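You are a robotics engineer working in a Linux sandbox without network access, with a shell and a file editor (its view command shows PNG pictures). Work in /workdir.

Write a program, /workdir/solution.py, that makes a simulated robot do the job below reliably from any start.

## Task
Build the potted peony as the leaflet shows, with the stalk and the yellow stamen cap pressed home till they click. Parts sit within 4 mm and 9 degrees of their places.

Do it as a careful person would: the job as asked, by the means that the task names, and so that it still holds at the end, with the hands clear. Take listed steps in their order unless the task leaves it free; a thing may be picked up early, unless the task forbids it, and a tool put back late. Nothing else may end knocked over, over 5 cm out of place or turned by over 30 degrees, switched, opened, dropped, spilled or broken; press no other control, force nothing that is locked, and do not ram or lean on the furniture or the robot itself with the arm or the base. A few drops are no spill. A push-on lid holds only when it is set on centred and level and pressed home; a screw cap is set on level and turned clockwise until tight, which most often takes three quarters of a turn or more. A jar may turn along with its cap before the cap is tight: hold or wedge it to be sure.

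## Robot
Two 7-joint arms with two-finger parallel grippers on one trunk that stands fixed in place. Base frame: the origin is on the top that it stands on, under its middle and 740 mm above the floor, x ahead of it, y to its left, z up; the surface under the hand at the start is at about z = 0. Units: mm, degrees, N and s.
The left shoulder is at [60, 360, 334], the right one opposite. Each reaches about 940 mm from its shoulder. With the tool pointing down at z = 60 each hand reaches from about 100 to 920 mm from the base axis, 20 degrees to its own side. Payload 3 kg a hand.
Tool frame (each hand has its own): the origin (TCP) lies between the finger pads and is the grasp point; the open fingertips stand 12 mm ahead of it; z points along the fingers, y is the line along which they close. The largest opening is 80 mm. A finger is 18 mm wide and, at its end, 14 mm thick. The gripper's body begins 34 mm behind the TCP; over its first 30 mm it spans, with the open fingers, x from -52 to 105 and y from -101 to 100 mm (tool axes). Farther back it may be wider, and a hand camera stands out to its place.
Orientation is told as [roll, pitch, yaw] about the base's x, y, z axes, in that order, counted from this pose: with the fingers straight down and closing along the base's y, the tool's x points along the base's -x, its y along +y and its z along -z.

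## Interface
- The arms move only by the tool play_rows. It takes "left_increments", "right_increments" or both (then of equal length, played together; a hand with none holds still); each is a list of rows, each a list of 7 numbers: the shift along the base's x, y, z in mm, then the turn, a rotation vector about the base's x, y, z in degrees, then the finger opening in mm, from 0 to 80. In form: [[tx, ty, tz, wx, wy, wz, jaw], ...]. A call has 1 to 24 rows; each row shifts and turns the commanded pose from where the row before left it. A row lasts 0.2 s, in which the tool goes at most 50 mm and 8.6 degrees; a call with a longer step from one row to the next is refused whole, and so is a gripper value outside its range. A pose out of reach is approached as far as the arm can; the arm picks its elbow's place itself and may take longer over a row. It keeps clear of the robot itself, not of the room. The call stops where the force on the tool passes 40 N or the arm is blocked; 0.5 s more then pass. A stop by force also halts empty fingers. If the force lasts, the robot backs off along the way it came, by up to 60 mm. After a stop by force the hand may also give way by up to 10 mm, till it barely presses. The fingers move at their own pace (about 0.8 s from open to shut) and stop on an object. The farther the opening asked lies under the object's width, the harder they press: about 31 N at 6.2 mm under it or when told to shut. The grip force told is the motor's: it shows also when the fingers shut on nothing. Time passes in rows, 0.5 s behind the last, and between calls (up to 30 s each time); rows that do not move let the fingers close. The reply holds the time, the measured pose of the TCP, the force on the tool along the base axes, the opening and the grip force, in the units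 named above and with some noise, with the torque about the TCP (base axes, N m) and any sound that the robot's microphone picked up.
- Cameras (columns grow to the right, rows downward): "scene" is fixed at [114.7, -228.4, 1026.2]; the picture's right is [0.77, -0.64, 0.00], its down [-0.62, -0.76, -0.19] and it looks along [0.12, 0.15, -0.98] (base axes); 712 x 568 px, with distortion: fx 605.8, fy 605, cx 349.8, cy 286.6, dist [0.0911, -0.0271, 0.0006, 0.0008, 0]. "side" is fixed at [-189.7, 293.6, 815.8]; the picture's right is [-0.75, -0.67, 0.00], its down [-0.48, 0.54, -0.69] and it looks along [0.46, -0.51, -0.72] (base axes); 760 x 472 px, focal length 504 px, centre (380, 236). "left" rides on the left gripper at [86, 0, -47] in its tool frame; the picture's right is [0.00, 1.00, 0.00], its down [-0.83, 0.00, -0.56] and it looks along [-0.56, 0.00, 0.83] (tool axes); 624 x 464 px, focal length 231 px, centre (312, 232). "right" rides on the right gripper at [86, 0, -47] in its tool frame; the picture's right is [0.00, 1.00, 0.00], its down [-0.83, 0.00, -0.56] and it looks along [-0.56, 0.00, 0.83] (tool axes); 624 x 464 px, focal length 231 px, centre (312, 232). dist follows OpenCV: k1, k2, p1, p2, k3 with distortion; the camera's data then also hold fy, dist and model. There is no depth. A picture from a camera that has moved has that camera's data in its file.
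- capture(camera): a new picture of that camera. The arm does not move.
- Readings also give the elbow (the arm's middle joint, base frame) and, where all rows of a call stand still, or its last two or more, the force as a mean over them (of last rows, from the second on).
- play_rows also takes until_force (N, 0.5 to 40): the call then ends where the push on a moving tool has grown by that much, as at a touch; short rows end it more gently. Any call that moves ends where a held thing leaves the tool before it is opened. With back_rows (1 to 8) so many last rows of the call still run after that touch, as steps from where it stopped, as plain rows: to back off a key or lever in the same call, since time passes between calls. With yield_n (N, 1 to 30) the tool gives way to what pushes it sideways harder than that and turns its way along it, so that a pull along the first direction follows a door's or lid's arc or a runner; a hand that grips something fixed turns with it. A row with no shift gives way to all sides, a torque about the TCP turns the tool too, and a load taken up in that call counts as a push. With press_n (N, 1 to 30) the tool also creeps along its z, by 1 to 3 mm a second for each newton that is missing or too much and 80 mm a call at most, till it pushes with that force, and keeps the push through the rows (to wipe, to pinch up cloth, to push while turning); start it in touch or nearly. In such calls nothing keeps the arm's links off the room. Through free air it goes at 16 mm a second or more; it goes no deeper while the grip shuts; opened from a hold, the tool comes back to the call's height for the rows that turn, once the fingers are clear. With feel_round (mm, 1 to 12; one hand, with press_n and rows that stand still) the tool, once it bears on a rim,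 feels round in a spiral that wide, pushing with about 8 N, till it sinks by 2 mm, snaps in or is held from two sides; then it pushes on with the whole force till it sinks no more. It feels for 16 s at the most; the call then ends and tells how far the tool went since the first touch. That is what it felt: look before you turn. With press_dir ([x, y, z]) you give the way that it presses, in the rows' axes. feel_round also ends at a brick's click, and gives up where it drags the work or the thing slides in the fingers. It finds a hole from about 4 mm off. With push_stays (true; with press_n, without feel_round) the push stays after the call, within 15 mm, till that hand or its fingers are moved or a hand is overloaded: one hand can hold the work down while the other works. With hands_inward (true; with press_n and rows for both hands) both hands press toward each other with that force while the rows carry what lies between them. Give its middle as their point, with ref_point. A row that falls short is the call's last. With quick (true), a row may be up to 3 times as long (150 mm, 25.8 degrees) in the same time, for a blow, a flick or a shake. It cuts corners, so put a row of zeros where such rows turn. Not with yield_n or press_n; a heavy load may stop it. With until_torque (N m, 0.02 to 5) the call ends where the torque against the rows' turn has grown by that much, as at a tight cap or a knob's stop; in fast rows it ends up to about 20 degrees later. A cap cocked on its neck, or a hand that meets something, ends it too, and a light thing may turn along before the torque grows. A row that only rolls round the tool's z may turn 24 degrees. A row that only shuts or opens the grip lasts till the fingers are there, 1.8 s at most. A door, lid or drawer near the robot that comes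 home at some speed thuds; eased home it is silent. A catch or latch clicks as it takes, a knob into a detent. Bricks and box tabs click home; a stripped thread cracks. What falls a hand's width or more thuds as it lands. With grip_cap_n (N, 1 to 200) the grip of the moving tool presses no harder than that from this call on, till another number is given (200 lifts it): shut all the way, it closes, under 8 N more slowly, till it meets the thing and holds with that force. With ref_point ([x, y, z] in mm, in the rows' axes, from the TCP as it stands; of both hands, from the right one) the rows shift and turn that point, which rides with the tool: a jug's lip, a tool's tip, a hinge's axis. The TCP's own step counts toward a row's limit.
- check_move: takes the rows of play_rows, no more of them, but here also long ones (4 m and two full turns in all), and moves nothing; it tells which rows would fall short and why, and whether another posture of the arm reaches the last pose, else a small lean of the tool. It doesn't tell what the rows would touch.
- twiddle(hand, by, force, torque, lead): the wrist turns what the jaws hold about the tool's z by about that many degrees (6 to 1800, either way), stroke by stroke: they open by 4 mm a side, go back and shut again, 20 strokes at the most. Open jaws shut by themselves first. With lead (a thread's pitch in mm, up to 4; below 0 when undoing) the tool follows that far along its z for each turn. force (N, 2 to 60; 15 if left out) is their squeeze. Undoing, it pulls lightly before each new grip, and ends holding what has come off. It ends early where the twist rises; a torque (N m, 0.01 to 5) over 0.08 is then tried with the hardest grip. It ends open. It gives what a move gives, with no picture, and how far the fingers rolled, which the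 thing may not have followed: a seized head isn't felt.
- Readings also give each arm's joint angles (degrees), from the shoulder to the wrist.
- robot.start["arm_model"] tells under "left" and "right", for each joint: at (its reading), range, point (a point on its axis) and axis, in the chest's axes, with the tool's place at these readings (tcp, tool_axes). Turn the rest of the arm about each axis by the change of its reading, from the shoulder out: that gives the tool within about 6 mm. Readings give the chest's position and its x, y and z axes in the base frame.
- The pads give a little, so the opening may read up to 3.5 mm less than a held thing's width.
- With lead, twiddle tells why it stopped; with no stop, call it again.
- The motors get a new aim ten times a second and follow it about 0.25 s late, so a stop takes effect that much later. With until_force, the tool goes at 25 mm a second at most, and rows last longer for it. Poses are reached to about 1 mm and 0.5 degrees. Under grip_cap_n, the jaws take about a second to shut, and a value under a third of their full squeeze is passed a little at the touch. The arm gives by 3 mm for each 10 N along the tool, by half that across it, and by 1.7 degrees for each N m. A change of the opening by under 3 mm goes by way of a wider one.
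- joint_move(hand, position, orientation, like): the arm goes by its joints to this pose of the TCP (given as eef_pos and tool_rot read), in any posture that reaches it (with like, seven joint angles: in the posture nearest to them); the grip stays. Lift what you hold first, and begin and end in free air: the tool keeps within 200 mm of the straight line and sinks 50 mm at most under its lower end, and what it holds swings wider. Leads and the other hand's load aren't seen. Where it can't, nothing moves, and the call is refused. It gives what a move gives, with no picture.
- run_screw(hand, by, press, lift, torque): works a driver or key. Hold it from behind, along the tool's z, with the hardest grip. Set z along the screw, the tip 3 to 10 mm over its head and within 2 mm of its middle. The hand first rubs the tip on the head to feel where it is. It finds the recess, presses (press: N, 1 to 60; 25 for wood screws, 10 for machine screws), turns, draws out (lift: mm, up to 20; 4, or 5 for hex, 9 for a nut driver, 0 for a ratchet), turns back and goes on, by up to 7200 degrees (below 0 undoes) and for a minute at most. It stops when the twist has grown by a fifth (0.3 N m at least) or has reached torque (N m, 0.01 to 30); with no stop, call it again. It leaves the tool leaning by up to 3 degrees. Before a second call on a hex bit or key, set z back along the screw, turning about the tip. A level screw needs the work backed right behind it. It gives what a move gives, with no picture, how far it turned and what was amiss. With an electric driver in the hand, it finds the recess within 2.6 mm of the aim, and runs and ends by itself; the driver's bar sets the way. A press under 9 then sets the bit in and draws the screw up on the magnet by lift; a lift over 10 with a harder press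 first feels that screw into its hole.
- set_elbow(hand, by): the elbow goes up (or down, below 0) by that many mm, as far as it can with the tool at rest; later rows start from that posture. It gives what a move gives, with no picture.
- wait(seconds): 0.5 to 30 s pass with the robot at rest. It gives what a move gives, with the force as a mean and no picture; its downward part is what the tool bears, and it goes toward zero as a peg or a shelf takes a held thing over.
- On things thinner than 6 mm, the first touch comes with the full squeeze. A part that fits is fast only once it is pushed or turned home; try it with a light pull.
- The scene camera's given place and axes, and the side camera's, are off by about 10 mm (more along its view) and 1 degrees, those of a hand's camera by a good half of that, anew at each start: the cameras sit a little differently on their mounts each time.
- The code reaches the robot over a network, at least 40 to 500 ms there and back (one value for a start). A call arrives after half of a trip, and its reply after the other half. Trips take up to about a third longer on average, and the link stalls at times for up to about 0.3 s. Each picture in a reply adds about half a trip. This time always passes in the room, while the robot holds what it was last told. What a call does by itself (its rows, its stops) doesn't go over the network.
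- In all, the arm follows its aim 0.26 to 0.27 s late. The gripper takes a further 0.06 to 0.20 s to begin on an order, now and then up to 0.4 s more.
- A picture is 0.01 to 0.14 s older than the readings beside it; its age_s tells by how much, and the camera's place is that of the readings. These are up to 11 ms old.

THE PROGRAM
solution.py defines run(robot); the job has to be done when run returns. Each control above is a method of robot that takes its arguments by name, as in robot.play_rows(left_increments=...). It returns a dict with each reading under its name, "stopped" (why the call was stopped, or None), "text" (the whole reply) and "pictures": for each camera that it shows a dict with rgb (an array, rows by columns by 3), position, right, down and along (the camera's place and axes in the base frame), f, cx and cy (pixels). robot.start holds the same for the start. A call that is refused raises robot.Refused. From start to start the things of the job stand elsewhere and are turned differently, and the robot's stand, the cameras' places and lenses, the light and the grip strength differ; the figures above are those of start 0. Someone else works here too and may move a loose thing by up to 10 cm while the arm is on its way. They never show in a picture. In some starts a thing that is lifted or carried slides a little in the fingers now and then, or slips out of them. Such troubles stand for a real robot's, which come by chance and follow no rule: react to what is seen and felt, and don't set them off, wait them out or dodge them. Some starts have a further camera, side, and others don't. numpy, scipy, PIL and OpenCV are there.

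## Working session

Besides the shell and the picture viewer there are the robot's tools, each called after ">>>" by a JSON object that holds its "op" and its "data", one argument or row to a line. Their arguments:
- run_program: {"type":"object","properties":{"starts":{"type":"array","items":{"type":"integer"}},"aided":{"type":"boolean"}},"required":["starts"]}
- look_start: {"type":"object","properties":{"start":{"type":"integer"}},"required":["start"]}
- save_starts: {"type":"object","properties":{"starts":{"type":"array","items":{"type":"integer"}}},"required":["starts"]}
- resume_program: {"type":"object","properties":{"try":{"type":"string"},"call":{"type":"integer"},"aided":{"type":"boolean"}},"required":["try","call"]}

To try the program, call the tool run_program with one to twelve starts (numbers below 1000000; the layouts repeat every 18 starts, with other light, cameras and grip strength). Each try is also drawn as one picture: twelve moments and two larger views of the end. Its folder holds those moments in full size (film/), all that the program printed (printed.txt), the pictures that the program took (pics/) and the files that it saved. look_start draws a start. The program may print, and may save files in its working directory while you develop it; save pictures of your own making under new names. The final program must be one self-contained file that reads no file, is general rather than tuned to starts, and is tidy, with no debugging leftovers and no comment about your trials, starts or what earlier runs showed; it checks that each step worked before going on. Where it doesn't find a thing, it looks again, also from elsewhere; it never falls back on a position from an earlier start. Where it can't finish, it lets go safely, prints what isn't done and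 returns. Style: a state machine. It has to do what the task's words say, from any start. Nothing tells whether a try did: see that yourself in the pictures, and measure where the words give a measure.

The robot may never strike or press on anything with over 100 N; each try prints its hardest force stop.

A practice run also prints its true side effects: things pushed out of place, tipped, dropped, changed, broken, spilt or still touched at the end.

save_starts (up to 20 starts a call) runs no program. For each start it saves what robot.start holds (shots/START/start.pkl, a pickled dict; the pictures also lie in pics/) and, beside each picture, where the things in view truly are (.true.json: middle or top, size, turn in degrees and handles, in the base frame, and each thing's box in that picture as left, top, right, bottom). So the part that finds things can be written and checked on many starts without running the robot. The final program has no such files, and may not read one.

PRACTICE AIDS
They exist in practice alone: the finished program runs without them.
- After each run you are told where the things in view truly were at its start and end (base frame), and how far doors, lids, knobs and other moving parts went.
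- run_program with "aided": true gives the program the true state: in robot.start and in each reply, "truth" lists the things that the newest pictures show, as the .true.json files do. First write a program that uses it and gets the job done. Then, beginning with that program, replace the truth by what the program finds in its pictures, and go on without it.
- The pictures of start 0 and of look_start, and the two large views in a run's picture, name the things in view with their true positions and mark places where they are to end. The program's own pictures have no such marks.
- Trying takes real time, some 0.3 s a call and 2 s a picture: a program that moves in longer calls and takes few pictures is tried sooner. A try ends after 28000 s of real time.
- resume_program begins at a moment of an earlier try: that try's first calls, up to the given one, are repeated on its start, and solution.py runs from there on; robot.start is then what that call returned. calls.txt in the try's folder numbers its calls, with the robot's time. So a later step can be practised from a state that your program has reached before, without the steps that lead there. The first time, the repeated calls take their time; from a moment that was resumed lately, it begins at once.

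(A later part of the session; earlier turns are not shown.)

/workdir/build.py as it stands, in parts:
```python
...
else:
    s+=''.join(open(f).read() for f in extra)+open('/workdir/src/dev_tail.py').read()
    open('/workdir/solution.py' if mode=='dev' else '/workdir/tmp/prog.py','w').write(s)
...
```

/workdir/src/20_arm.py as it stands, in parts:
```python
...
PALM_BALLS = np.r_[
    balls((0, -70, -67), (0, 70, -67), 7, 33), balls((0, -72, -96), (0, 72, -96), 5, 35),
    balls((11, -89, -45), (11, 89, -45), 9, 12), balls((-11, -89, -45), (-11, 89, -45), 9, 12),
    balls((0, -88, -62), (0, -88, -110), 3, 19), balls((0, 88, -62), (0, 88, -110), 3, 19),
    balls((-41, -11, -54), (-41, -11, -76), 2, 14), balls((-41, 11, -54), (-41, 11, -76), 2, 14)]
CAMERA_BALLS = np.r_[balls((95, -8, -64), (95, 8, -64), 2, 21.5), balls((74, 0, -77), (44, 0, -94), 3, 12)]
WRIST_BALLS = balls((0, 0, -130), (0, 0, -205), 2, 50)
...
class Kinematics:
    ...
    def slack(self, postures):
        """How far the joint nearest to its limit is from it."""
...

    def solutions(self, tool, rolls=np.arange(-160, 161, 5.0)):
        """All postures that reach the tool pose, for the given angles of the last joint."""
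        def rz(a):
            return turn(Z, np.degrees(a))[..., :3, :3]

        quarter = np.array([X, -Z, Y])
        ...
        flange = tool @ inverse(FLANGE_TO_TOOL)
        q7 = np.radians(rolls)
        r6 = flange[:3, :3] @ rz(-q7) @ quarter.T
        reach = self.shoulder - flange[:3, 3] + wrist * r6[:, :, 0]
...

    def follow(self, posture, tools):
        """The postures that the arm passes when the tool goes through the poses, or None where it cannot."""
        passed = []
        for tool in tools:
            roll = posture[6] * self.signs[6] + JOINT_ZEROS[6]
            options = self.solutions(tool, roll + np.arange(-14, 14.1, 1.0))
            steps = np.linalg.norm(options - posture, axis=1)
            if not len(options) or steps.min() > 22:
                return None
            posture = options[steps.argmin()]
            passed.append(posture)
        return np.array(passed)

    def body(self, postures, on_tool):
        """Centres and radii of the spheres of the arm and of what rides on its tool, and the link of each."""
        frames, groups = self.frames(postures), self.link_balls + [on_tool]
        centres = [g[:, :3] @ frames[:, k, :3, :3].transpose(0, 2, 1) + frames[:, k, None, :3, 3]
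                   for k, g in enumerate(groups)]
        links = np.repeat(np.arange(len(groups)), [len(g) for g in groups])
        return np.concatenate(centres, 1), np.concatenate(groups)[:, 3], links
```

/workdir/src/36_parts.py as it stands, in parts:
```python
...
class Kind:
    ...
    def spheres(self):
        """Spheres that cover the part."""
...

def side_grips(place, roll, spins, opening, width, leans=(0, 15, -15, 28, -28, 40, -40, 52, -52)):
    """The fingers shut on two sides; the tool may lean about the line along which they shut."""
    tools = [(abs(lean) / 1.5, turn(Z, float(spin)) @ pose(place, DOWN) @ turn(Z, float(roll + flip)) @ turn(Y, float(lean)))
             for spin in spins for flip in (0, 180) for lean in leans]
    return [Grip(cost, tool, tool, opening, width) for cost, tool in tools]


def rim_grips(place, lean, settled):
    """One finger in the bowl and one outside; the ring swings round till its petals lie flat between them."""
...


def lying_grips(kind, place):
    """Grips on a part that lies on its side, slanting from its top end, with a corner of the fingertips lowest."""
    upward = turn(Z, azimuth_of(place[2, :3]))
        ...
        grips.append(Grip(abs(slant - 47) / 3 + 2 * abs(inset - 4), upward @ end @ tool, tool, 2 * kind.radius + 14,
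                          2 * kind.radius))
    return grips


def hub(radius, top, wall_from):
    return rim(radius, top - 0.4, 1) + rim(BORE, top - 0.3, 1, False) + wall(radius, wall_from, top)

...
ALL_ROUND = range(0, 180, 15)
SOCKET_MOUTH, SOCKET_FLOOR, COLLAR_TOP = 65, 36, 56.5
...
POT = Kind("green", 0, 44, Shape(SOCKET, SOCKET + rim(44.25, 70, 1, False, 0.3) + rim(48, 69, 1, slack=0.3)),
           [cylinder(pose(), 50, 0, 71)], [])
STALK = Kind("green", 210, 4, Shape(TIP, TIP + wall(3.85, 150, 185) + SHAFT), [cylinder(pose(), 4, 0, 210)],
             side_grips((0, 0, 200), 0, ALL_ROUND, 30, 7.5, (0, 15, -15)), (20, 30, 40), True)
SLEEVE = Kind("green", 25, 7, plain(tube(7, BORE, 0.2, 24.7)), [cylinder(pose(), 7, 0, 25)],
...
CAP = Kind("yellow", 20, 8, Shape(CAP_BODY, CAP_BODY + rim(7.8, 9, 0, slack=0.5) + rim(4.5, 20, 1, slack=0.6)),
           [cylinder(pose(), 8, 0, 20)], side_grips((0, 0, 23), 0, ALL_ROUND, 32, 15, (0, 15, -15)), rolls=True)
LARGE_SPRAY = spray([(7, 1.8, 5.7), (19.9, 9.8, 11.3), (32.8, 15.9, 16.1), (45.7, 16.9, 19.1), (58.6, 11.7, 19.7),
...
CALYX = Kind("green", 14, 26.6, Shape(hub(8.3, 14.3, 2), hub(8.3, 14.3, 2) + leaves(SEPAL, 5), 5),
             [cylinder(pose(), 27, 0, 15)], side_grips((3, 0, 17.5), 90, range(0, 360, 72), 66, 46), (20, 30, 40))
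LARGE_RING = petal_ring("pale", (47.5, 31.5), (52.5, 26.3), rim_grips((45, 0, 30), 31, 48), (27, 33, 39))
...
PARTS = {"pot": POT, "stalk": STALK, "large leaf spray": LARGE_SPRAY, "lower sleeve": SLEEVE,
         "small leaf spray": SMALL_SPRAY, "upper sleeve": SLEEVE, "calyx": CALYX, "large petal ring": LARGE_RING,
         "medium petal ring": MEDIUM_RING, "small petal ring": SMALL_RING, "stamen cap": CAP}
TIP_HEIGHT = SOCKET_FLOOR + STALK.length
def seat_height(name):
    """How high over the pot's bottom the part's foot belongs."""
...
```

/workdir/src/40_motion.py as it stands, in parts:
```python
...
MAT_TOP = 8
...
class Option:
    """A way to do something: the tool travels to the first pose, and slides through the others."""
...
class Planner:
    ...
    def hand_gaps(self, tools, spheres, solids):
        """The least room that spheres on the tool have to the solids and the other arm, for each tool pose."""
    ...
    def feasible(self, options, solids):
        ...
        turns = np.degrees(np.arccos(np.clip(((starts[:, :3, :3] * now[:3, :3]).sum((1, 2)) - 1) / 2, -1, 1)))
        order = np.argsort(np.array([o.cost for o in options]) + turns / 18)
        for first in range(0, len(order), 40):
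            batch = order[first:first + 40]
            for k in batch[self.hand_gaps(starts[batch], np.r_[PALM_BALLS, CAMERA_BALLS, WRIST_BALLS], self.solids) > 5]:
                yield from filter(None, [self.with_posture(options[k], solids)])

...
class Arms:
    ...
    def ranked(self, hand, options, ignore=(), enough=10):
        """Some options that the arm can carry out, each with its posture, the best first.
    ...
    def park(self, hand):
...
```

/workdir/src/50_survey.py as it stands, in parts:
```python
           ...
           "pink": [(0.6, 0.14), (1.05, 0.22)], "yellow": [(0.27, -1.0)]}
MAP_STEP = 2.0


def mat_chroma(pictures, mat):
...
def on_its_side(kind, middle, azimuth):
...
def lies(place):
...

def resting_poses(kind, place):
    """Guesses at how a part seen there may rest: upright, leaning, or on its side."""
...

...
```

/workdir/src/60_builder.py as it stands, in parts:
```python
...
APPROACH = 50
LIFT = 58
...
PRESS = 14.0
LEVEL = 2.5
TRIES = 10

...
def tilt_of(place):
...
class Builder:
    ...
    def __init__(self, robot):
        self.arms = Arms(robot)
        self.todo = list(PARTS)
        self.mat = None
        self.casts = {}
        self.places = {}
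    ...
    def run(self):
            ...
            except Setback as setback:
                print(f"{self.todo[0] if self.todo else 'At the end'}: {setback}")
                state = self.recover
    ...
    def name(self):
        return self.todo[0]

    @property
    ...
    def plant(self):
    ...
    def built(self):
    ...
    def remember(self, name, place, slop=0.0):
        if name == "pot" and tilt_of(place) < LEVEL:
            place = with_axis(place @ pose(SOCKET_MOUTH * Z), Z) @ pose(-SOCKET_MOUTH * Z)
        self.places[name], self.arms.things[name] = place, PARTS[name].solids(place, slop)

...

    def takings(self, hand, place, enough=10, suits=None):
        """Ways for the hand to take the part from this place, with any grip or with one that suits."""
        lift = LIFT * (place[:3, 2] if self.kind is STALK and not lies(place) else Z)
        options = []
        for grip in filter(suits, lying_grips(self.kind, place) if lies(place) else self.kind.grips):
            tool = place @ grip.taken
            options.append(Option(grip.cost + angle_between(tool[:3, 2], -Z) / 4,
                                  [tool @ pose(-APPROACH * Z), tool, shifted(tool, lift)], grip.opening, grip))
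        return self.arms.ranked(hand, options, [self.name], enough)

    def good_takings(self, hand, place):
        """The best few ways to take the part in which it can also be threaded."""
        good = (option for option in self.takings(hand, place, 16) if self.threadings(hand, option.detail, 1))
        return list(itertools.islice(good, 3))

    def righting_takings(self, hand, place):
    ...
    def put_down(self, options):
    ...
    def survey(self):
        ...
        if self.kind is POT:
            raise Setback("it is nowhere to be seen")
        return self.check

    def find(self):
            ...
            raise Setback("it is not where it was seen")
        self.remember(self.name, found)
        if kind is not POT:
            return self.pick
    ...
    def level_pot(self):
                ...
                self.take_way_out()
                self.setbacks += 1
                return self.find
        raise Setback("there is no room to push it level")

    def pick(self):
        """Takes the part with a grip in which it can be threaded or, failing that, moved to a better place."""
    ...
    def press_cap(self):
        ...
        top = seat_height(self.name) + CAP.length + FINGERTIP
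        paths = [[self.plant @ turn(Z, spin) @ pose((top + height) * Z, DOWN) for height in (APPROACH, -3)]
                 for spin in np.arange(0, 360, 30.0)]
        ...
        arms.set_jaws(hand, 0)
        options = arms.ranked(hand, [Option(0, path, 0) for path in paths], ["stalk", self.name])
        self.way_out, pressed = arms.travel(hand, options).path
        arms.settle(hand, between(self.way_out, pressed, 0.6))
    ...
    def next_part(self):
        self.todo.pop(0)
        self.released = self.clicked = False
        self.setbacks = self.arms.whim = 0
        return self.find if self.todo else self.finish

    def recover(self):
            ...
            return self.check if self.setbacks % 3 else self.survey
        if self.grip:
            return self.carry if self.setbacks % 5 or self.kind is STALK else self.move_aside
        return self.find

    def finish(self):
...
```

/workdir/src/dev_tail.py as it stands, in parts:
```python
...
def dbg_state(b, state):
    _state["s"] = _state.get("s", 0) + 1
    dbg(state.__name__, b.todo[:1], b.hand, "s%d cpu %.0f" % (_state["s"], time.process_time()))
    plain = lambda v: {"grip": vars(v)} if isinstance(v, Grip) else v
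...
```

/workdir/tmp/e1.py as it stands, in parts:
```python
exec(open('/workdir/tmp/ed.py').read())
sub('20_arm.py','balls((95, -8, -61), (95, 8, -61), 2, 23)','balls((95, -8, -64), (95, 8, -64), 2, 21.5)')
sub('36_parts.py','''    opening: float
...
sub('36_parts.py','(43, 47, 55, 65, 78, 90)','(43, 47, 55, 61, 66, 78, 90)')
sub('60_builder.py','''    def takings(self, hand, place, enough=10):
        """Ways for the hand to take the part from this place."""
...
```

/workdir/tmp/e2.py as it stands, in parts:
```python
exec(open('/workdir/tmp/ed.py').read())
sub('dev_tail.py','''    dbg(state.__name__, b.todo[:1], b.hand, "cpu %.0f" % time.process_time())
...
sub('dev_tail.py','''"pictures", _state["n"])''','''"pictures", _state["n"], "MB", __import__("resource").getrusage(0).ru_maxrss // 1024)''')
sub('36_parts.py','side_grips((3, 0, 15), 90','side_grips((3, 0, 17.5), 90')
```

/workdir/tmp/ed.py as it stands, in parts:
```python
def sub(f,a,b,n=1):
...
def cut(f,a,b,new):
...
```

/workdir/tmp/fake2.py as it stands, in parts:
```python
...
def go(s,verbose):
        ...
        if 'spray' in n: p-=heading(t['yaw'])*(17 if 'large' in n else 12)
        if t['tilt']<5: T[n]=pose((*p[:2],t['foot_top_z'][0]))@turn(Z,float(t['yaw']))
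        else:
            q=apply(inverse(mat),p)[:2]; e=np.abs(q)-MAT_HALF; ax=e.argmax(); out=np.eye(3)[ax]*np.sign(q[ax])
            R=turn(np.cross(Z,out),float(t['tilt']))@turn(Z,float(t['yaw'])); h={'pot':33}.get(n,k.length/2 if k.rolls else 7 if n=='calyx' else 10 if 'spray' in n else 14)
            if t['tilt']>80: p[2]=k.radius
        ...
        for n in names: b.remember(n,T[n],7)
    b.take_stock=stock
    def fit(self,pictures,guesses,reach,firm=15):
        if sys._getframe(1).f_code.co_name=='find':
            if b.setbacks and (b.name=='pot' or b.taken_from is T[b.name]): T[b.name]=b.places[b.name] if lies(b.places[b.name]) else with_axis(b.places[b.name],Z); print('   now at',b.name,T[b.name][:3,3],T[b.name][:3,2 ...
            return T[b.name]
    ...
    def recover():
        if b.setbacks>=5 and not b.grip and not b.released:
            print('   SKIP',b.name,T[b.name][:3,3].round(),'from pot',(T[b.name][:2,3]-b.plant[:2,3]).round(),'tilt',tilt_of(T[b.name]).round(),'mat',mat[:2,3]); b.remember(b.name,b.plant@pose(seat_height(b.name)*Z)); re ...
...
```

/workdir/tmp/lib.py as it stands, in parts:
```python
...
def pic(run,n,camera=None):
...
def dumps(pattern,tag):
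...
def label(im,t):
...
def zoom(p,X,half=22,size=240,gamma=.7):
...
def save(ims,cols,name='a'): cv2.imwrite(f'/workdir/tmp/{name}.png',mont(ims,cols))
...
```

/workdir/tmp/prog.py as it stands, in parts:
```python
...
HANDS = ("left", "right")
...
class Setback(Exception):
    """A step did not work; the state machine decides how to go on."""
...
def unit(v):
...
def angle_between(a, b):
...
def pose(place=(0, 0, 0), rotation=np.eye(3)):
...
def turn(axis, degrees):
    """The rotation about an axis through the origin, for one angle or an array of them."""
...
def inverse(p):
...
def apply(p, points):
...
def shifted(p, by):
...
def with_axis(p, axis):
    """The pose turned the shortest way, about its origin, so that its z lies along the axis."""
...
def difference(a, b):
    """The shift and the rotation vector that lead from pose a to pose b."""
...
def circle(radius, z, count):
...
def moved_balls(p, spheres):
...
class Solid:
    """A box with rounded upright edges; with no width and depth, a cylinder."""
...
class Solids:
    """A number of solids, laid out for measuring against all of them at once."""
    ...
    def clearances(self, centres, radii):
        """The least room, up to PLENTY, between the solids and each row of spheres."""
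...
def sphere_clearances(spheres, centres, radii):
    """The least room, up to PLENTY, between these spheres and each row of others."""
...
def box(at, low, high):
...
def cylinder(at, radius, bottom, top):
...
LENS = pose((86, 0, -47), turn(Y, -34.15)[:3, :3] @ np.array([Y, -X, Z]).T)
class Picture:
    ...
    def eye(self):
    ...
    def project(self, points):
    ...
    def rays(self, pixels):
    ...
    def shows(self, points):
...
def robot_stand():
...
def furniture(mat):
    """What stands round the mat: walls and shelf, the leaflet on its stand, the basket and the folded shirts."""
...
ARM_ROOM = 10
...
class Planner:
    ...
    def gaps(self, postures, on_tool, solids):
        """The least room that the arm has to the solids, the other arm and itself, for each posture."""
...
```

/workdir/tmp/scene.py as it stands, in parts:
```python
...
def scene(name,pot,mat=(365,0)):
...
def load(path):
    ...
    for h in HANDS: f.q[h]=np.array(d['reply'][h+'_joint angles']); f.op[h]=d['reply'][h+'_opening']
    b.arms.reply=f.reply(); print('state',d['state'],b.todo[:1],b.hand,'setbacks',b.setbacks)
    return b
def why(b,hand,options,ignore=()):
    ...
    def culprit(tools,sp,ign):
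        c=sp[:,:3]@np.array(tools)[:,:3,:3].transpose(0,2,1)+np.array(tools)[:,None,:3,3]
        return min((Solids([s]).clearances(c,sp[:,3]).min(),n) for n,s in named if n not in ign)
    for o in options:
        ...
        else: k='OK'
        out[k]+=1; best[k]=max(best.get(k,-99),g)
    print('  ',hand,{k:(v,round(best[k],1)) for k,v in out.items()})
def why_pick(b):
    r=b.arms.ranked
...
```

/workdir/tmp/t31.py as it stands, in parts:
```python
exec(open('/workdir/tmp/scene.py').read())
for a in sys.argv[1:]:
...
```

View /workdir/tmp/a.png

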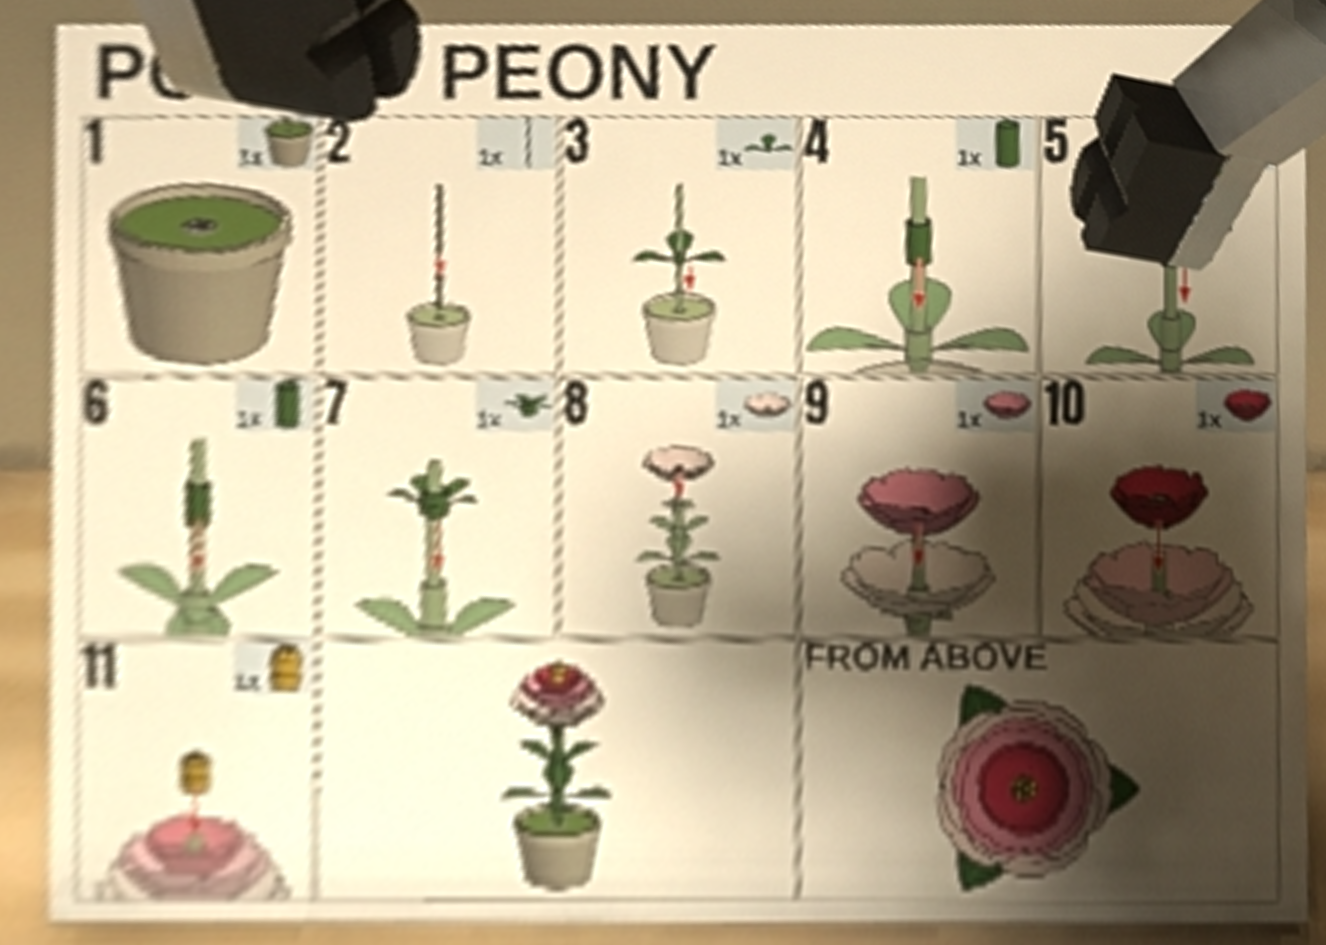

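```bash
cd /workdir && cp -r src tmp/src_017 && cat > tmp/e3.py <<'EOF'
exec(open('/workdir/tmp/ed.py').read())
cut('20_arm.py','    def follow(self','    def body(self','''    def follow(self, posture, tools):
        """The postures that the arm passes when the tool goes through the poses, or None where it cannot."""
        passed = [posture]
        for tool in tools:
            for _ in range(7):
                frames = self.frames(posture)[0]
                miss = np.concatenate(difference(frames[-1], tool))
                if np.abs(miss).max() < 0.1:
                    break
                axes = frames[1:8, :3, 2] * self.signs[:, None]
                rates = np.c_[np.radians(np.cross(axes, frames[-1, :3, 3] - frames[1:8, :3, 3])), axes]
                willing = rates * np.clip(np.minimum(posture - self.low, self.high - posture) / 20, 0.05, 1)[:, None]
                posture = posture + willing @ np.linalg.solve(rates.T @ willing + 1e-3 * np.eye(6), miss)
            if np.abs(miss).max() > 0.1 or self.slack(posture) < 3 or np.linalg.norm(posture - passed[-1]) > 25:
                return None
            passed.append(posture)
        return np.array(passed[1:])

''')
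sub('20_arm.py','''    def solutions(self, tool, rolls=np.arange(-160, 161, 5.0)):
        """All postures that reach the tool pose, for the given angles of the last joint."""''','''    def solutions(self, tool):
        """All postures that reach the tool pose, for a row of angles of the last joint."""''')
sub('20_arm.py','q7 = np.radians(rolls)','q7 = np.radians(np.arange(-160, 161, 4.0))')
sub('40_motion.py','''        order = np.argsort(np.array([o.cost for o in options]) + turns / 18)
        for first in range(0, len(order), 40):
            batch = order[first:first + 40]
            for k in batch[self.hand_gaps(starts[batch], np.r_[PALM_BALLS, CAMERA_BALLS, WRIST_BALLS], self.solids) > 5]:
''','''        order, bulk = np.argsort(np.array([o.cost for o in options]) + turns / 18), np.r_[PALM_BALLS, CAMERA_BALLS, WRIST_BALLS]
        for first in range(0, len(order), 40):
            batch = order[first:first + 40]
            seconds = [options[k].path[:2][-1] for k in batch]
            for k in batch[(self.hand_gaps(starts[batch], bulk, self.solids) > 5) & (self.hand_gaps(seconds, bulk, solids) > 0)]:
''')
sub('36_parts.py','leans=(0, 15, -15, 28, -28, 40, -40, 52, -52)):','leans=(0, 12, 21, 28, 35, 44, 51, 56)):')
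sub('36_parts.py','for spin in spins for flip in (0, 180) for lean in leans]','for spin in spins for flip in (0, 180) for lean in {*leans, *np.negative(leans)}]')
sub('36_parts.py','30, 7.5, (0, 15, -15))','30, 7.5, (0, 15))')
sub('36_parts.py','''[cylinder(pose(), 8, 0, 20)], side_grips((0, 0, 23), 0, ALL_ROUND, 32, 15, (0, 15, -15)), rolls=True)''',
'''[cylinder(pose(), 8, 0, 20)], side_grips((0, 0, 23), 0, ALL_ROUND, 32, 15, (0, 12, 21))
           + side_grips((0, 0, 20), 0, ALL_ROUND, 32, 15, (28, 35, 44, 51, 56)), rolls=True)''')
sub('36_parts.py','''side_grips((3, 0, 17.5), 90, range(0, 360, 72), 66, 46), (20, 30, 40))''',
'''side_grips((3, 0, 17.5), 90, range(0, 360, 72), 66, 45)
             + awkward(side_grips((23, 0, 17.5), 0, range(0, 360, 72), 26, 11)), (20, 30, 40))''')
sub('36_parts.py','''def rim_grips(''','''def awkward(grips):
    return [replace(grip, cost=grip.cost + 40) for grip in grips]


def rim_grips(''')
sub('36_parts.py','''                          2 * kind.radius))
    return grips
''','''                          2 * kind.radius))
    flat = on_its_side(kind, kind.radius * Z, 0) @ turn(Z, 180.0)
    for grip in awkward(side_grips((0, 0, 17.5), 90, [0], kind.length + 18, kind.length)) * (kind is not STALK):
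        grips.append(replace(grip, taken=upward @ inverse(flat) @ grip.taken, held=inverse(flat) @ grip.held))
    return grips
''')
sub('36_parts.py','''"""Grips on a part that lies on its side, slanting from its top end, with a corner of the fingertips lowest."""''','''"""Grips on a part that lies on its side: slanting from its top end, or on its two ends."""''')
sub('50_survey.py','''def resting_poses(''','''def at_rest(kind, found):
    """The measured pose made true to the mat or the table, where it lies about flat on one of them."""
    axis = found[:3, 2] * [1, 1, 0] if lies(found) else Z
    pivot = kind.length / 2 if lies(found) else kind.shape.core.points[0, 2]
    flat = with_axis(found @ pose(pivot * Z), axis) @ pose(-pivot * Z)
    bottom = flat[2, 3] - kind.radius * lies(found)
    ground = MAT_TOP * (bottom > MAT_TOP / 2)
    level = angle_between(found[:3, 2], axis) < (LEVEL if kind is POT else 4) and abs(bottom - ground) < 3
    return shifted(flat, (ground - bottom) * Z) if level else found


def resting_poses(''')
sub('50_survey.py','MAP_STEP = 2.0\n','MAP_STEP = 2.0\nLEVEL = 2.5\n')
sub('60_builder.py','LEVEL = 2.5\n','')
sub('60_builder.py','''        if name == "pot" and tilt_of(place) < LEVEL:
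            place = with_axis(place @ pose(SOCKET_MOUTH * Z), Z) @ pose(-SOCKET_MOUTH * Z)
''','')
sub('60_builder.py','''        self.remember(self.name, found)
        if kind is not POT:''','''        self.remember(self.name, at_rest(kind, found))
        if kind is not POT:''')
cut('60_builder.py','    def takings(self','    def good_takings','''    def takings(self, hand, place, enough=10, suits=None):
        """Ways for the hand to take the part from this place, with any grip or with one that suits."""
        kind, options = self.kind, []
        solids, body = Solids(self.arms.solids([self.name])), moved_balls(place, kind.spheres())
        for grip in filter(suits, lying_grips(kind, place) if lies(place) else kind.grips):
            tool = place @ grip.taken
            lift = LIFT * (place[:3, 2] if kind is STALK and not lies(place) else tool[:3, 2] / min(tool[2, 2], -0.75))
            if solids.clearances(body[:, :3] + lift, body[:, 3]) > 0:
                options.append(Option(grip.cost + angle_between(tool[:3, 2], -Z) / 4,
                                      [tool @ pose(-APPROACH * Z), tool, shifted(tool, lift)], grip.opening, grip))
        return self.arms.ranked(hand, options, [self.name], enough)

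''')
sub('60_builder.py','''        return list(itertools.islice(good, 3))
''','''        return [] if self.early else list(itertools.islice(good, 3))
''')
sub('60_builder.py','''        self.todo = list(PARTS)
''','''        self.todo = list(PARTS)
        self.early = []
''')
sub('60_builder.py','''        return self.todo[0]
''','''        """The part in work: one that is dealt with early, else the leaflet's next."""
        return (self.early + self.todo)[0]
''')
sub('60_builder.py','''{self.todo[0] if self.todo else 'At the end'}''','''{self.name if self.todo else 'At the end'}''')
sub('60_builder.py','''            raise Setback("it is nowhere to be seen")
        return self.check
''','''            raise Setback("it is nowhere to be seen")
        return self.next_part if self.early else self.check
''')
sub('60_builder.py','''    def pick(self):''','''    def look_ahead(self):
        """Has a part moved aside now if the plant, by the time that the part is wanted, would keep the hands from it."""
        if self.name not in self.places:
            return self.next_part
        kind, place, things = self.kind, self.places[self.name], self.arms.things
        middle = kind.middle(place) * [1, 1, 0]
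        if np.linalg.norm(middle - self.plant[:3, 3]) > 200 + kind.radius:
            return self.next_part
        for hand in HANDS:
            self.arms.park(hand)
        guesses = [pose(middle + MAT_TOP * Z, place[:3, :3])]
        guesses += [on_its_side(kind, middle + (MAT_TOP + kind.radius) * Z, azimuth) for azimuth in (0, 60, 120)] * kind.rolls
        self.arms.things = things | {name: [cylinder(self.plant, PARTS[name].radius + 4, seat_height(name), TIP_HEIGHT
                                                     if name == "stalk" else seat_height(name) + 30)]
                                     for name in self.todo[:self.todo.index(self.name)]}
        in_reach = all(any(len(self.takings(hand, guess, 4)) == 4 for hand in HANDS) for guess in guesses)
        self.arms.things = things
        return self.next_part if in_reach else self.find

    def pick(self):''')
sub('60_builder.py','''        self.setbacks += 1
        return self.find if self.setbacks < TRIES else self.finish
''','''        self.setbacks += 1
        return self.next_part if self.early else self.find if self.setbacks < TRIES else self.finish
''')
sub('60_builder.py','''        self.todo.pop(0)
        self.released = self.clicked = False
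        self.setbacks = self.arms.whim = 0
        return self.find if self.todo else self.finish
''','''        if (self.early or self.todo).pop(0) == "pot":
            self.early = self.todo[2:]
        self.released = self.clicked = False
        self.setbacks = self.arms.whim = 0
        return self.look_ahead if self.early else self.find if self.todo else self.finish
''')
sub('60_builder.py','''        if self.grip:
            return self.carry if self.setbacks % 5 or self.kind is STALK else self.move_aside
        return self.find
''','''        if self.grip:
            return self.move_aside if self.early or self.setbacks % 5 == 0 and self.kind is not STALK else self.carry
        return self.next_part if self.early and self.setbacks > 4 else self.find
''')
sub('60_builder.py','for height in (APPROACH, -3)]','for height in (APPROACH, -8)]')
sub('60_builder.py','["stalk", self.name])\n        self.way_out, pressed','["stalk", self.name, self.built[-1]])\n        self.way_out, pressed')
sub('dev_tail.py','b.todo[:1], b.hand','(b.early + b.todo)[:1], b.hand')
EOF
python3 tmp/e3.py && sed -i "s/b.todo\[:1\]/[b.name]/" tmp/scene.py && python3 - <<'EOF'
s=open('/workdir/tmp/fake2.py').read()
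s=s.replace("if b.setbacks and (b.name=='pot' or b.taken_from is T[b.name]):","if (b.setbacks and b.name=='pot') or b.name in moved:")
s=s.replace("print('   now at',b.name,T[b.name][:3,3],T[b.name][:3,2])","moved.discard(b.name); T[b.name]=at_rest(b.kind,T[b.name])")
s=s.replace("    b.take_stock=stock\n","    b.take_stock=stock; moved=set(); pd=b.put_down\n    def put_down(o): was=T[b.name][:2,3].round(); pd(o); moved.add(b.name); print('   moved','early' if b.early else '',b.name,was,'->',b.places[b.name][:2,3].round(),'lies' if lies(b.places[b.name]) else '')\n    b.put_down=put_down\n")
s=s.replace("if b.setbacks>=5 and not b.grip","if b.setbacks>=6 and not b.early and not b.grip")
s=s.replace("if t['tilt']<5: T[n]","if t['tilt']<5 and t['foot_top_z'][0]>-1: T[n]").replace("turn(np.cross(Z,out),float(t['tilt']))","turn(np.cross(Z,out),float(t['tilt'] or 15))")
open('/workdir/tmp/fake2.py','w').write(s)
EOF
python3 build.py lib; export OMP_NUM_THREADS=1; (timeout 570 python3 -u tmp/fake2.py q 12 1 3 4 6 0 > tmp/f_a.txt 2>&1 & timeout 570 python3 -u tmp/fake2.py q 15 11 14 16 5 10 > tmp/f_b.txt 2>&1; wait); cut -c1-200 tmp/f_a.txt tmp/f_b.txt | head -90
```

```text
== start 12 pot [265. -97.]
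   moved early small petal ring [ 216. -233.] -> [ 454. -158.] 
    The peony is built. ['finish'] s103
   calls 551 cpu 74 noroute 0 depths [29, 35, 35, 35, 35, 35, 35, 25, 18, 7] lean [5, 0, 0, 0, 0, 0, 12, 31, 26, 0, 0]
== start 1 pot [254.  36.]
   moved early lower sleeve [218. -42.] -> [262. -78.] 
    small petal ring: neither hand can get at it ['pick'] s21
   moved early stamen cap [338.  51.] -> [383.  43.] 
    small leaf spray: no free way for the arm ['check'] s71
    small petal ring: no free way for the arm ['pick'] s119
    small petal ring: neither hand can get at it ['pick'] s122
    small petal ring: no free way for the arm ['pick'] s125
    small petal ring: neither hand can get at it ['pick'] s130
    small petal ring: no free way for the arm ['pick'] s133
   SKIP small petal ring [96. 10.  0.] from pot [-158.  -26.] tilt 0.0 mat [315.  50.]
    The peony is built. ['finish'] s147
   calls 770 cpu 181 noroute 14 depths [29, 35, 35, 35, 35, 35, 35, 35, 25, 5] lean [12, 12, 0, 0, 12, 12, 12, 0, 6, 31, 26, 21]
== start 3 pot [311. 105.]
   moved early lower sleeve [482. 166.] -> [452.  92.] 
   moved early upper sleeve [272. 194.] -> [312. 212.] 
   moved early large petal ring [435. -40.] -> [418. -22.] 
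   low vis lower sleeve aim [0.54, 0.27]
    The peony is built. ['finish'] s109
   calls 600 cpu 79 noroute 1 depths [29, 35, 35, 35, 35, 35, 35, 25, 18, 7] lean [0, 12, 31, 0, 0, 12, 12, 12, 0, 31, 26, 0, 12]
== start 4 pot [314.  43.]
   moved early small petal ring [176.  21.] -> [223. -37.] 
   moved early stamen cap [346. -73.] -> [403. -37.] 
    lower sleeve: no free way for the arm ['pick'] s43
    small leaf spray: neither hand can get at it ['pick'] s54
   SKIP small leaf spray [ 66. 211.   0.] from pot [-248.  168.] tilt 0.0 mat [315.  50.]
    The peony is built. ['finish'] s123
   calls 663 cpu 116 noroute 2 depths [29, 35, 35, 35, 35, 35, 25, 18, 7] lean [0, 0, 0, 0, 28, 0, 12, 31, 26, 0, 12]
== start 6 pot [448.  93.]
   moved early lower sleeve [443. 184.] -> [252. -68.] 
    small petal ring: no free way for the arm ['aim'] s90
    stamen cap: neither hand can get at it ['pick'] s99
   SKIP stamen cap [ 601. -142.    0.] from pot [ 153. -235.] tilt 0.0 mat [365. 100.]
    The peony is built. ['finish'] s120
   calls 575 cpu 83 noroute 0 depths [29, 35, 35, 35, 35, 35, 35, 25, 18] lean [12, 0, 0, 0, 0, 0, 12, 31, 26, 0]
== start 0 pot [ 264. -161.]
   moved early lower sleeve [ 365. -173.] -> [382. -78.] 
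== start 15 pot [297. -67.]
   moved early medium petal ring [ 274. -194.] -> [ 288. -212.] 
    stamen cap: neither hand can get at it ['pick'] s23
   SKIP stamen cap [211. -41.   8.] from pot [-86.  26.] tilt 90.0 mat [365.   0.]
    The peony is built. ['finish'] s132
   calls 617 cpu 88 noroute 0 depths [29, 35, 35, 35, 35, 35, 35, 25, 18] lean [26, 0, 0, 0, 11, 0, 12, 31, 26, 12]
== start 11 pot [329.  -6.]
   moved early lower sleeve [287. 110.] -> [352. 152.] 
   moved early upper sleeve [ 353. -117.] -> [452.  -8.] 
    The peony is built. ['finish'] s106
   calls 568 cpu 81 noroute 2 depths [29, 35, 35, 35, 35, 35, 35, 25, 18, 7] lean [0, 0, 0, 0, 0, 0, 0, 12, 31, 26, 0, 0]
== start 14 pot [294.  33.]
   moved early stamen cap [295. -64.] -> [333. -97.] 
    The peony is built. ['finish'] s103
   calls 557 cpu 77 noroute 0 depths [29, 35, 35, 35, 35, 35, 35, 25, 18, 7] lean [12, 0, 0, 0, 0, 12, 0, 31, 26, 0, 0]
== start 16 pot [377.  -3.]
   moved early upper sleeve [292.  71.] -> [262.  52.] 
    The peony is built. ['finish'] s103
   calls 583 cpu 91 noroute 3 depths [29, 35, 35, 35, 35, 35, 35, 25, 18, 7] lean [0, 0, 0, 12, 0, 12, 21, 31, 26, 0, 0]
== start 5 pot [446.  -9.]
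   moved early lower sleeve [298. -20.] -> [335. -58.] 
   moved early upper sleeve [344.  54.] -> [315. 142.] 
    The peony is built. ['finish'] s106
   calls 565 cpu 63 noroute 0 depths [29, 35, 35, 35, 35, 35, 35, 25, 18, 7] lean [0, 0, 0, 0, 0, 12, 0, 0, 31, 26, 0, 12]
== start 10 pot [201.16   7.  ]
    small leaf spray: no free way for the arm ['check'] s52
    upper sleeve: no free way for the arm ['check'] s73
    medium petal ring: no free way for the arm ['check'] s101
    The peony is built. ['finish'] s127
   calls 617 cpu 95 noroute 6 depths [29, 35, 35, 35, 35, 35, 35, 35, 25, 18, 7] lean [0, 0, 35, 0, 0, 0, 12, 31, 26, 0, 0]
```

```bash
cd /workdir && python3 - <<'EOF'
s=open('/workdir/tmp/scene.py').read()
s=s.replace("return min((Solids([s]).clearances(c,sp[:,3]).min(),n) for n,s in named if n not in ign)","return min([(sphere_clearances(pl.other_arm,c,sp[:,3]).min(),'otherarm')]+[(Solids([s]).clearances(c,sp[:,3]).min(),n) for n,s in named if n not in ign])")
s=s.replace("out[k]+=1; best[k]=max(best.get(k,-99),g)","out[k]+=1; best[k]=max(best.get(k,-99),g)\n        if k=='armgap' and g>-8:\n            q=ps[pl.gaps(ps,loaded,pl.solids).argmax()]; c,r,l=pl.arm.body(q,loaded); m=l>=2; print('      armgap %.1f'%g,q.round(),'solids %.0f other %.0f'%(pl.solids.clearances(c[:,m],r[m]+ARM_ROOM*(l[m]<7))[0],sphere_clearances(pl.other_arm,c[:,m],r[m])[0])) if out[k]%5==1 else 0")
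s=s.replace("print('  ',hand,{k:(v,round(best[k],1)) for k,v in out.items()})","print('  ',hand,len(options),{k:(v,round(float(best[k]),1)) for k,v in out.items()})")
open('/workdir/tmp/scene.py','w').write(s)
EOF
OMP_NUM_THREADS=1 python3 tmp/t31.py 1:21 1:122 4:54 6:99 15:23
```

```text
state pick ['small petal ring'] left setbacks 0
1 [96. 10.  0.] [0. 0. 1.]
   left 144 {'slide:stand': (81, -6.5), 'slide:pot': (33, -9.4), 'slide:room0': (22, -31.1), 'slide:room1': (5, -7.6), 'slide:calyx': (3, -10.8)}
   right 144 {'slide:stand': (81, -6.5), 'slide:pot': (33, -9.4), 'slide:room0': (22, -31.1), 'slide:room1': (5, -7.6), 'slide:calyx': (3, -10.8)}
state pick ['small petal ring'] left setbacks 1
1 [96. 10.  0.] [0. 0. 1.]
   left 144 {'slide:stand': (54, -12.6), 'slide:small leaf spray': (10, -11.5), 'slide:large leaf spray': (43, -21.2), 'slide:pot': (17, -18.2), 'slide:room0': (19, -31.1), 'slide:lower sleeve': (1, -39.3)}
   right 144 {'slide:stand': (54, -12.6), 'slide:small leaf spray': (10, -11.5), 'slide:large leaf spray': (43, -21.2), 'slide:pot': (17, -18.2), 'slide:room0': (19, -31.1), 'slide:lower sleeve': (1, -39.3)}
state pick ['small leaf spray'] left setbacks 0
4 [ 65.82 211.5    0.  ] [0. 0. 1.]
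   left 90 {'armgap': (28, 3.4), 'noIK': (22, 37.0), 'slide:room0': (19, -3.6), 'glide': (9, 37.0), 'slide:stand': (8, -0.6), 'slide:calyx': (2, -0.6), 'slide:room1': (2, -11.6)}
   right 90 {'slide:otherarm': (68, -5.3), 'armgap': (7, -9.0), 'slide:stand': (8, -0.6), 'slide:room0': (6, -21.5), 'slide:room1': (1, -21.5)}
state pick ['stamen cap'] right setbacks 0
6 [ 601. -142.    0.] [0. 0. 1.]
   left 296 {'slide:room10': (102, -12.9), 'slide:room8': (115, -14.6), 'slide:room11': (49, -16.8), 'slide:room0': (15, -21.5), 'slide:room5': (10, -33.1), 'slide:room2': (5, -27.6)}
   right 296 {'slide:room10': (102, -12.9), 'slide:room8': (115, -14.6), 'slide:room11': (49, -16.8), 'slide:room0': (15, -21.5), 'slide:room5': (10, -33.1), 'slide:room2': (5, -27.6)}
state pick ['stamen cap'] right setbacks 0
15 [211. -41.   8.] [-1.  0.  0.]
      armgap 2.9 [ 97.  16. -22. 149. -60.  20. -47.] solids 3 other 45
   left 72 {'slide:stand': (27, -6.6), 'armgap': (6, 2.9), 'slide:pot': (33, -2.2), 'start:stand': (1, 2.5), 'slide:room0': (4, -24.0), 'slide:room1': (1, -5.7)}
      armgap 2.9 [-28. -26. 113. 168.  -7.   0. -85.] solids 3 other 45
   right 72 {'slide:stand': (27, -6.6), 'armgap': (6, 2.9), 'slide:pot': (33, -2.2), 'start:stand': (1, 2.5), 'slide:room0': (4, -24.0), 'slide:room1': (1, -5.7)}
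```

```bash
cd /workdir && cat > tmp/t33.py <<'EOF'
exec(open('/workdir/tmp/lib.py').read())
def allpics(runs):
    for run in runs:
        d=next(dumps(run,'survey')); err={p.hand:inverse(p.tool@LENS)@p.camera for p in d['pictures']}
        for f in sorted(glob.glob(f'/workdir/runs/{run}/p[0-9]*.pkl')):
            p=pic(f'/workdir/runs/{run}',int(f[-7:-4])); p.camera=p.tool@LENS@err[p.hand]; p.mat=d['mat']; p.name=run[4:]+':'+f[-7:-4]; yield p
def wire(im,m,p,s,col=(255,0,255)):
    hx,hy,hz=s.half
    if s.radius: lines=[apply(s.at,np.r_[c,c[:1]]) for c in (circle(s.radius,z,36) for z in (-hz,hz))]
    else:
        c=np.array(list(itertools.product((-hx,hx),(-hy,hy),(-hz,hz)))); lines=[apply(s.at,np.linspace(c[i],c[j],12)) for i in range(8) for j in range(i) if bin(i^j).count('1')==1]
    for l in lines:
        ok=apply(inverse(p.camera),l)[:,2]>20
        if ok.sum()>1: cv2.polylines(im,[np.clip(m(p.project(l[ok]))*4,-9999,9999).astype(np.int32)],False,col,1,cv2.LINE_AA,2)
def best(pics,X,want,n,inmat=False):
    out=[]
    for p in pics:
        x=apply(p.mat,X) if inmat else np.array(X,float); uv=p.project(x)
        if apply(inverse(p.camera),x)[2]>40 and 40<uv[0]<584 and 40<uv[1]<400 and p.shows(x[None])[0]: out.append((want(p.eye-x),p,x))
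    return sorted(out,key=lambda o:o[0])[:n]
if __name__=='__main__':
    pics=list(allpics(['017_start17','017_start7','017_start2','017_start9','012_start1','012_start4']))
    ims=[]
    for _,p,x in best(pics,(20,0,80),lambda e:np.linalg.norm(e)+3*abs(e[2])+abs(e[0])/2,6):
        im,m=zoom(p,x,120,440,.55); im=np.ascontiguousarray(im)
        for s in robot_stand()[:2]: wire(im,m,p,s)
        ims.append(label(im,p.name+str(p.eye.round())))
    save(ims,3)
    ims=[]
    for _,p,x in best(pics,(240,-250,80),lambda e:np.linalg.norm(e)+2*e[1],6,True):
        im,m=zoom(p,x,200,440,.55); im=np.ascontiguousarray(im)
        for s in furniture(p.mat)[3:7]: wire(im,m,p,s)
        ims.append(label(im,p.name+str(p.eye.round())))
    save(ims,3,'b')
EOF
python3 tmp/t33.py
```

```text
(no output)
```

View /workdir/tmp/a.png

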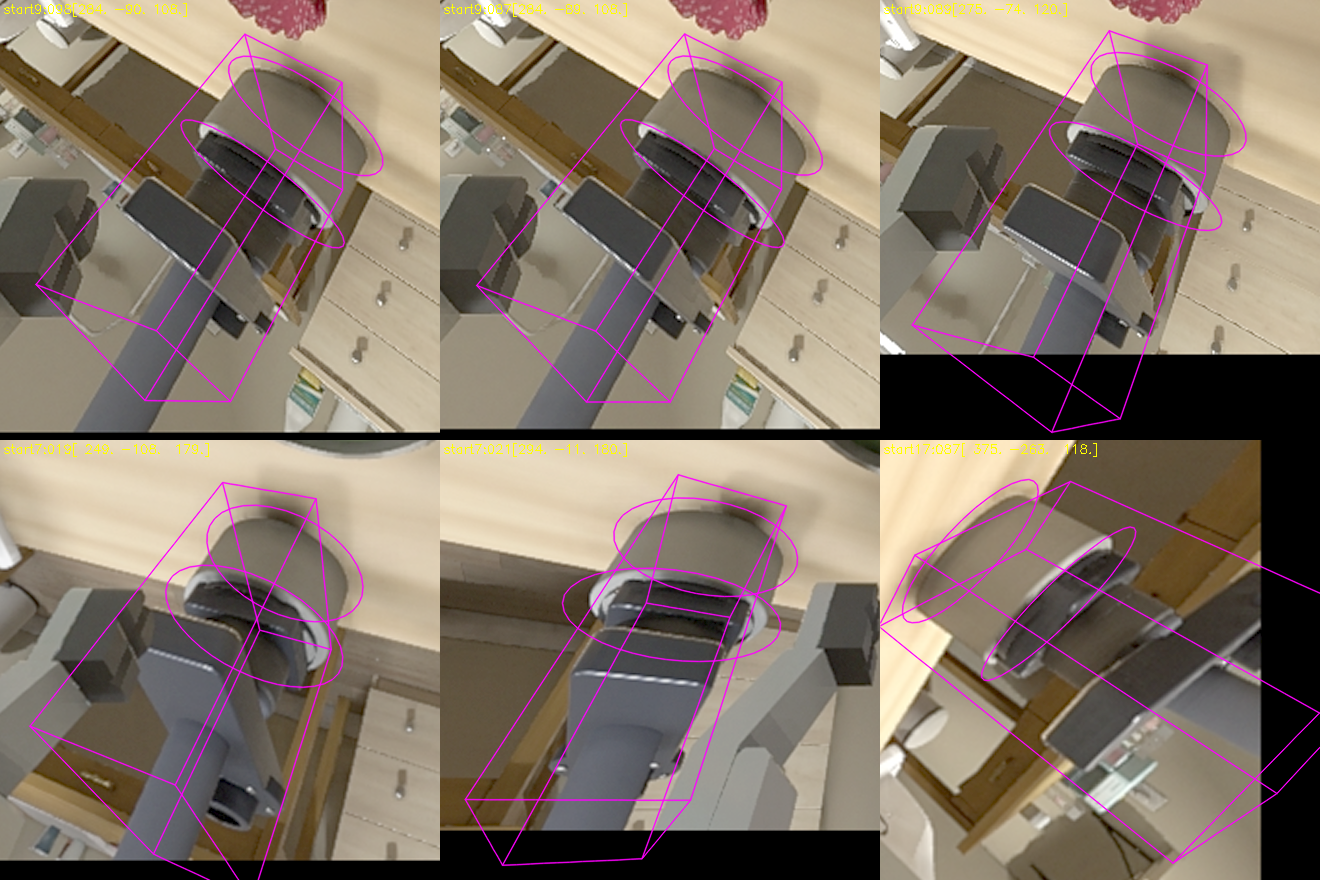

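View /workdir/tmp/b.png

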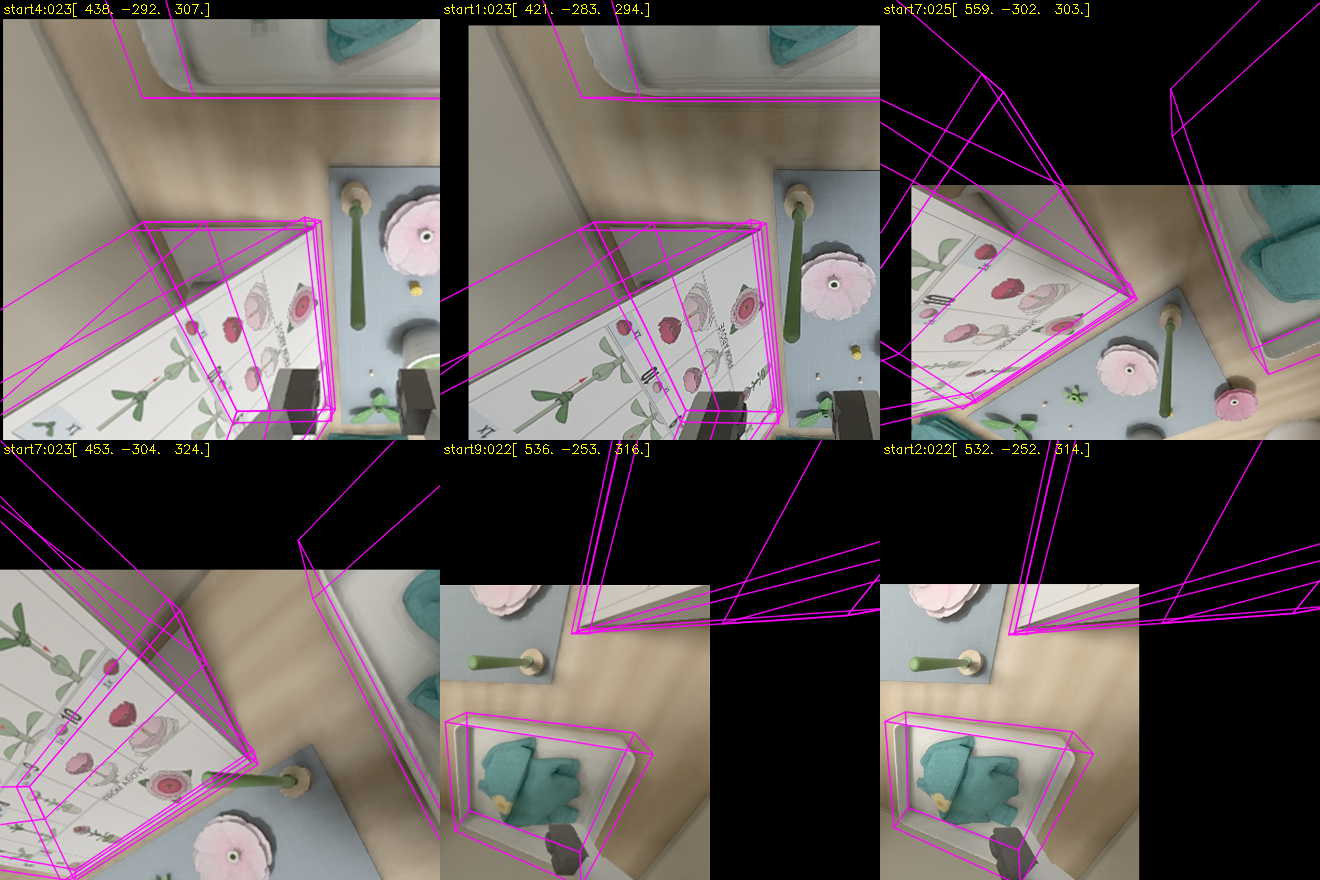

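```bash
cd /workdir && cat > tmp/t34.py <<'EOF'
exec(open('/workdir/tmp/t33.py').read().split("if __name__")[0])
pics=list(allpics(['017_start17','017_start7','017_start2','017_start9','012_start1','012_start4'])); N={p.name:p for p in pics}
def tri(obs,X,half):
    A=0;b=0
    for n,q in obs:
        p=N[n]; uv=p.project(np.array(X,float)); r=half*p.focal/apply(inverse(p.camera),X)[2]; px=np.array(q)*2*r/440+uv-r
        d=unit(p.camera[:3,:3]@p.rays(px[None])[0]); M=np.eye(3)-np.outer(d,d); A=A+M; b=b+M@p.eye
    return np.linalg.solve(A,b)
for a,b in [((143,177),(160,190)),((123,208),(133,233)),((237,243),(285,203)),((215,278),(272,245))]:
    print(tri([('start9:098',a),('start7:031',b)],(20,0,80),120))
base=pose()
stand=[cylinder(base,52,0,45),Solid(pose((0,0,56)),(28,28,12),12),cylinder(base,34,0,90),box(base,(-90,-29,82),(72,29,112)),box(base,(-90,-36,82),(0,36,135))]
ims=[]
for _,p,x in best(pics,(20,0,80),lambda e:np.linalg.norm(e)+3*abs(e[2])+abs(e[0])/2,6)[1:]+best(pics,(20,0,80),lambda e:np.linalg.norm(e)+2*abs(e[0]),1):
    im,m=zoom(p,x,100,440,.55); im=np.ascontiguousarray(im)
    for s in stand[:1]+[box(base,(-40,-40,44),(40,40,68))]+stand[3:]: wire(im,m,p,s)
    ims.append(label(im,p.name+str(p.eye.round())))
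save(ims,3)
ims=[]
for _,p,x in best(pics,(300,-150,30),lambda e:e[1]+abs(e[2])-e[0],2,True)+best(pics,(130,-345,50),lambda e:np.linalg.norm(e)+3*abs(e[2]),4,True):
    im,m=zoom(p,x,170,440,.55); im=np.ascontiguousarray(im); mat=p.mat
    for s in [box(mat, (165, -211, 0), (365, 211, 12)),box(mat,(0,-612,0),(262,-348,62))]: wire(im,m,p,s)
    ims.append(label(im,p.name+str(p.eye.round())))
save(ims,3,'b')
EOF
python3 tmp/t34.py
```

```text
[40.4  42.85 87.7 ]
[ 33.8   43.96 105.58]
[ 47.02 -20.63  73.67]
[ 50.   -21.23  90.87]
```

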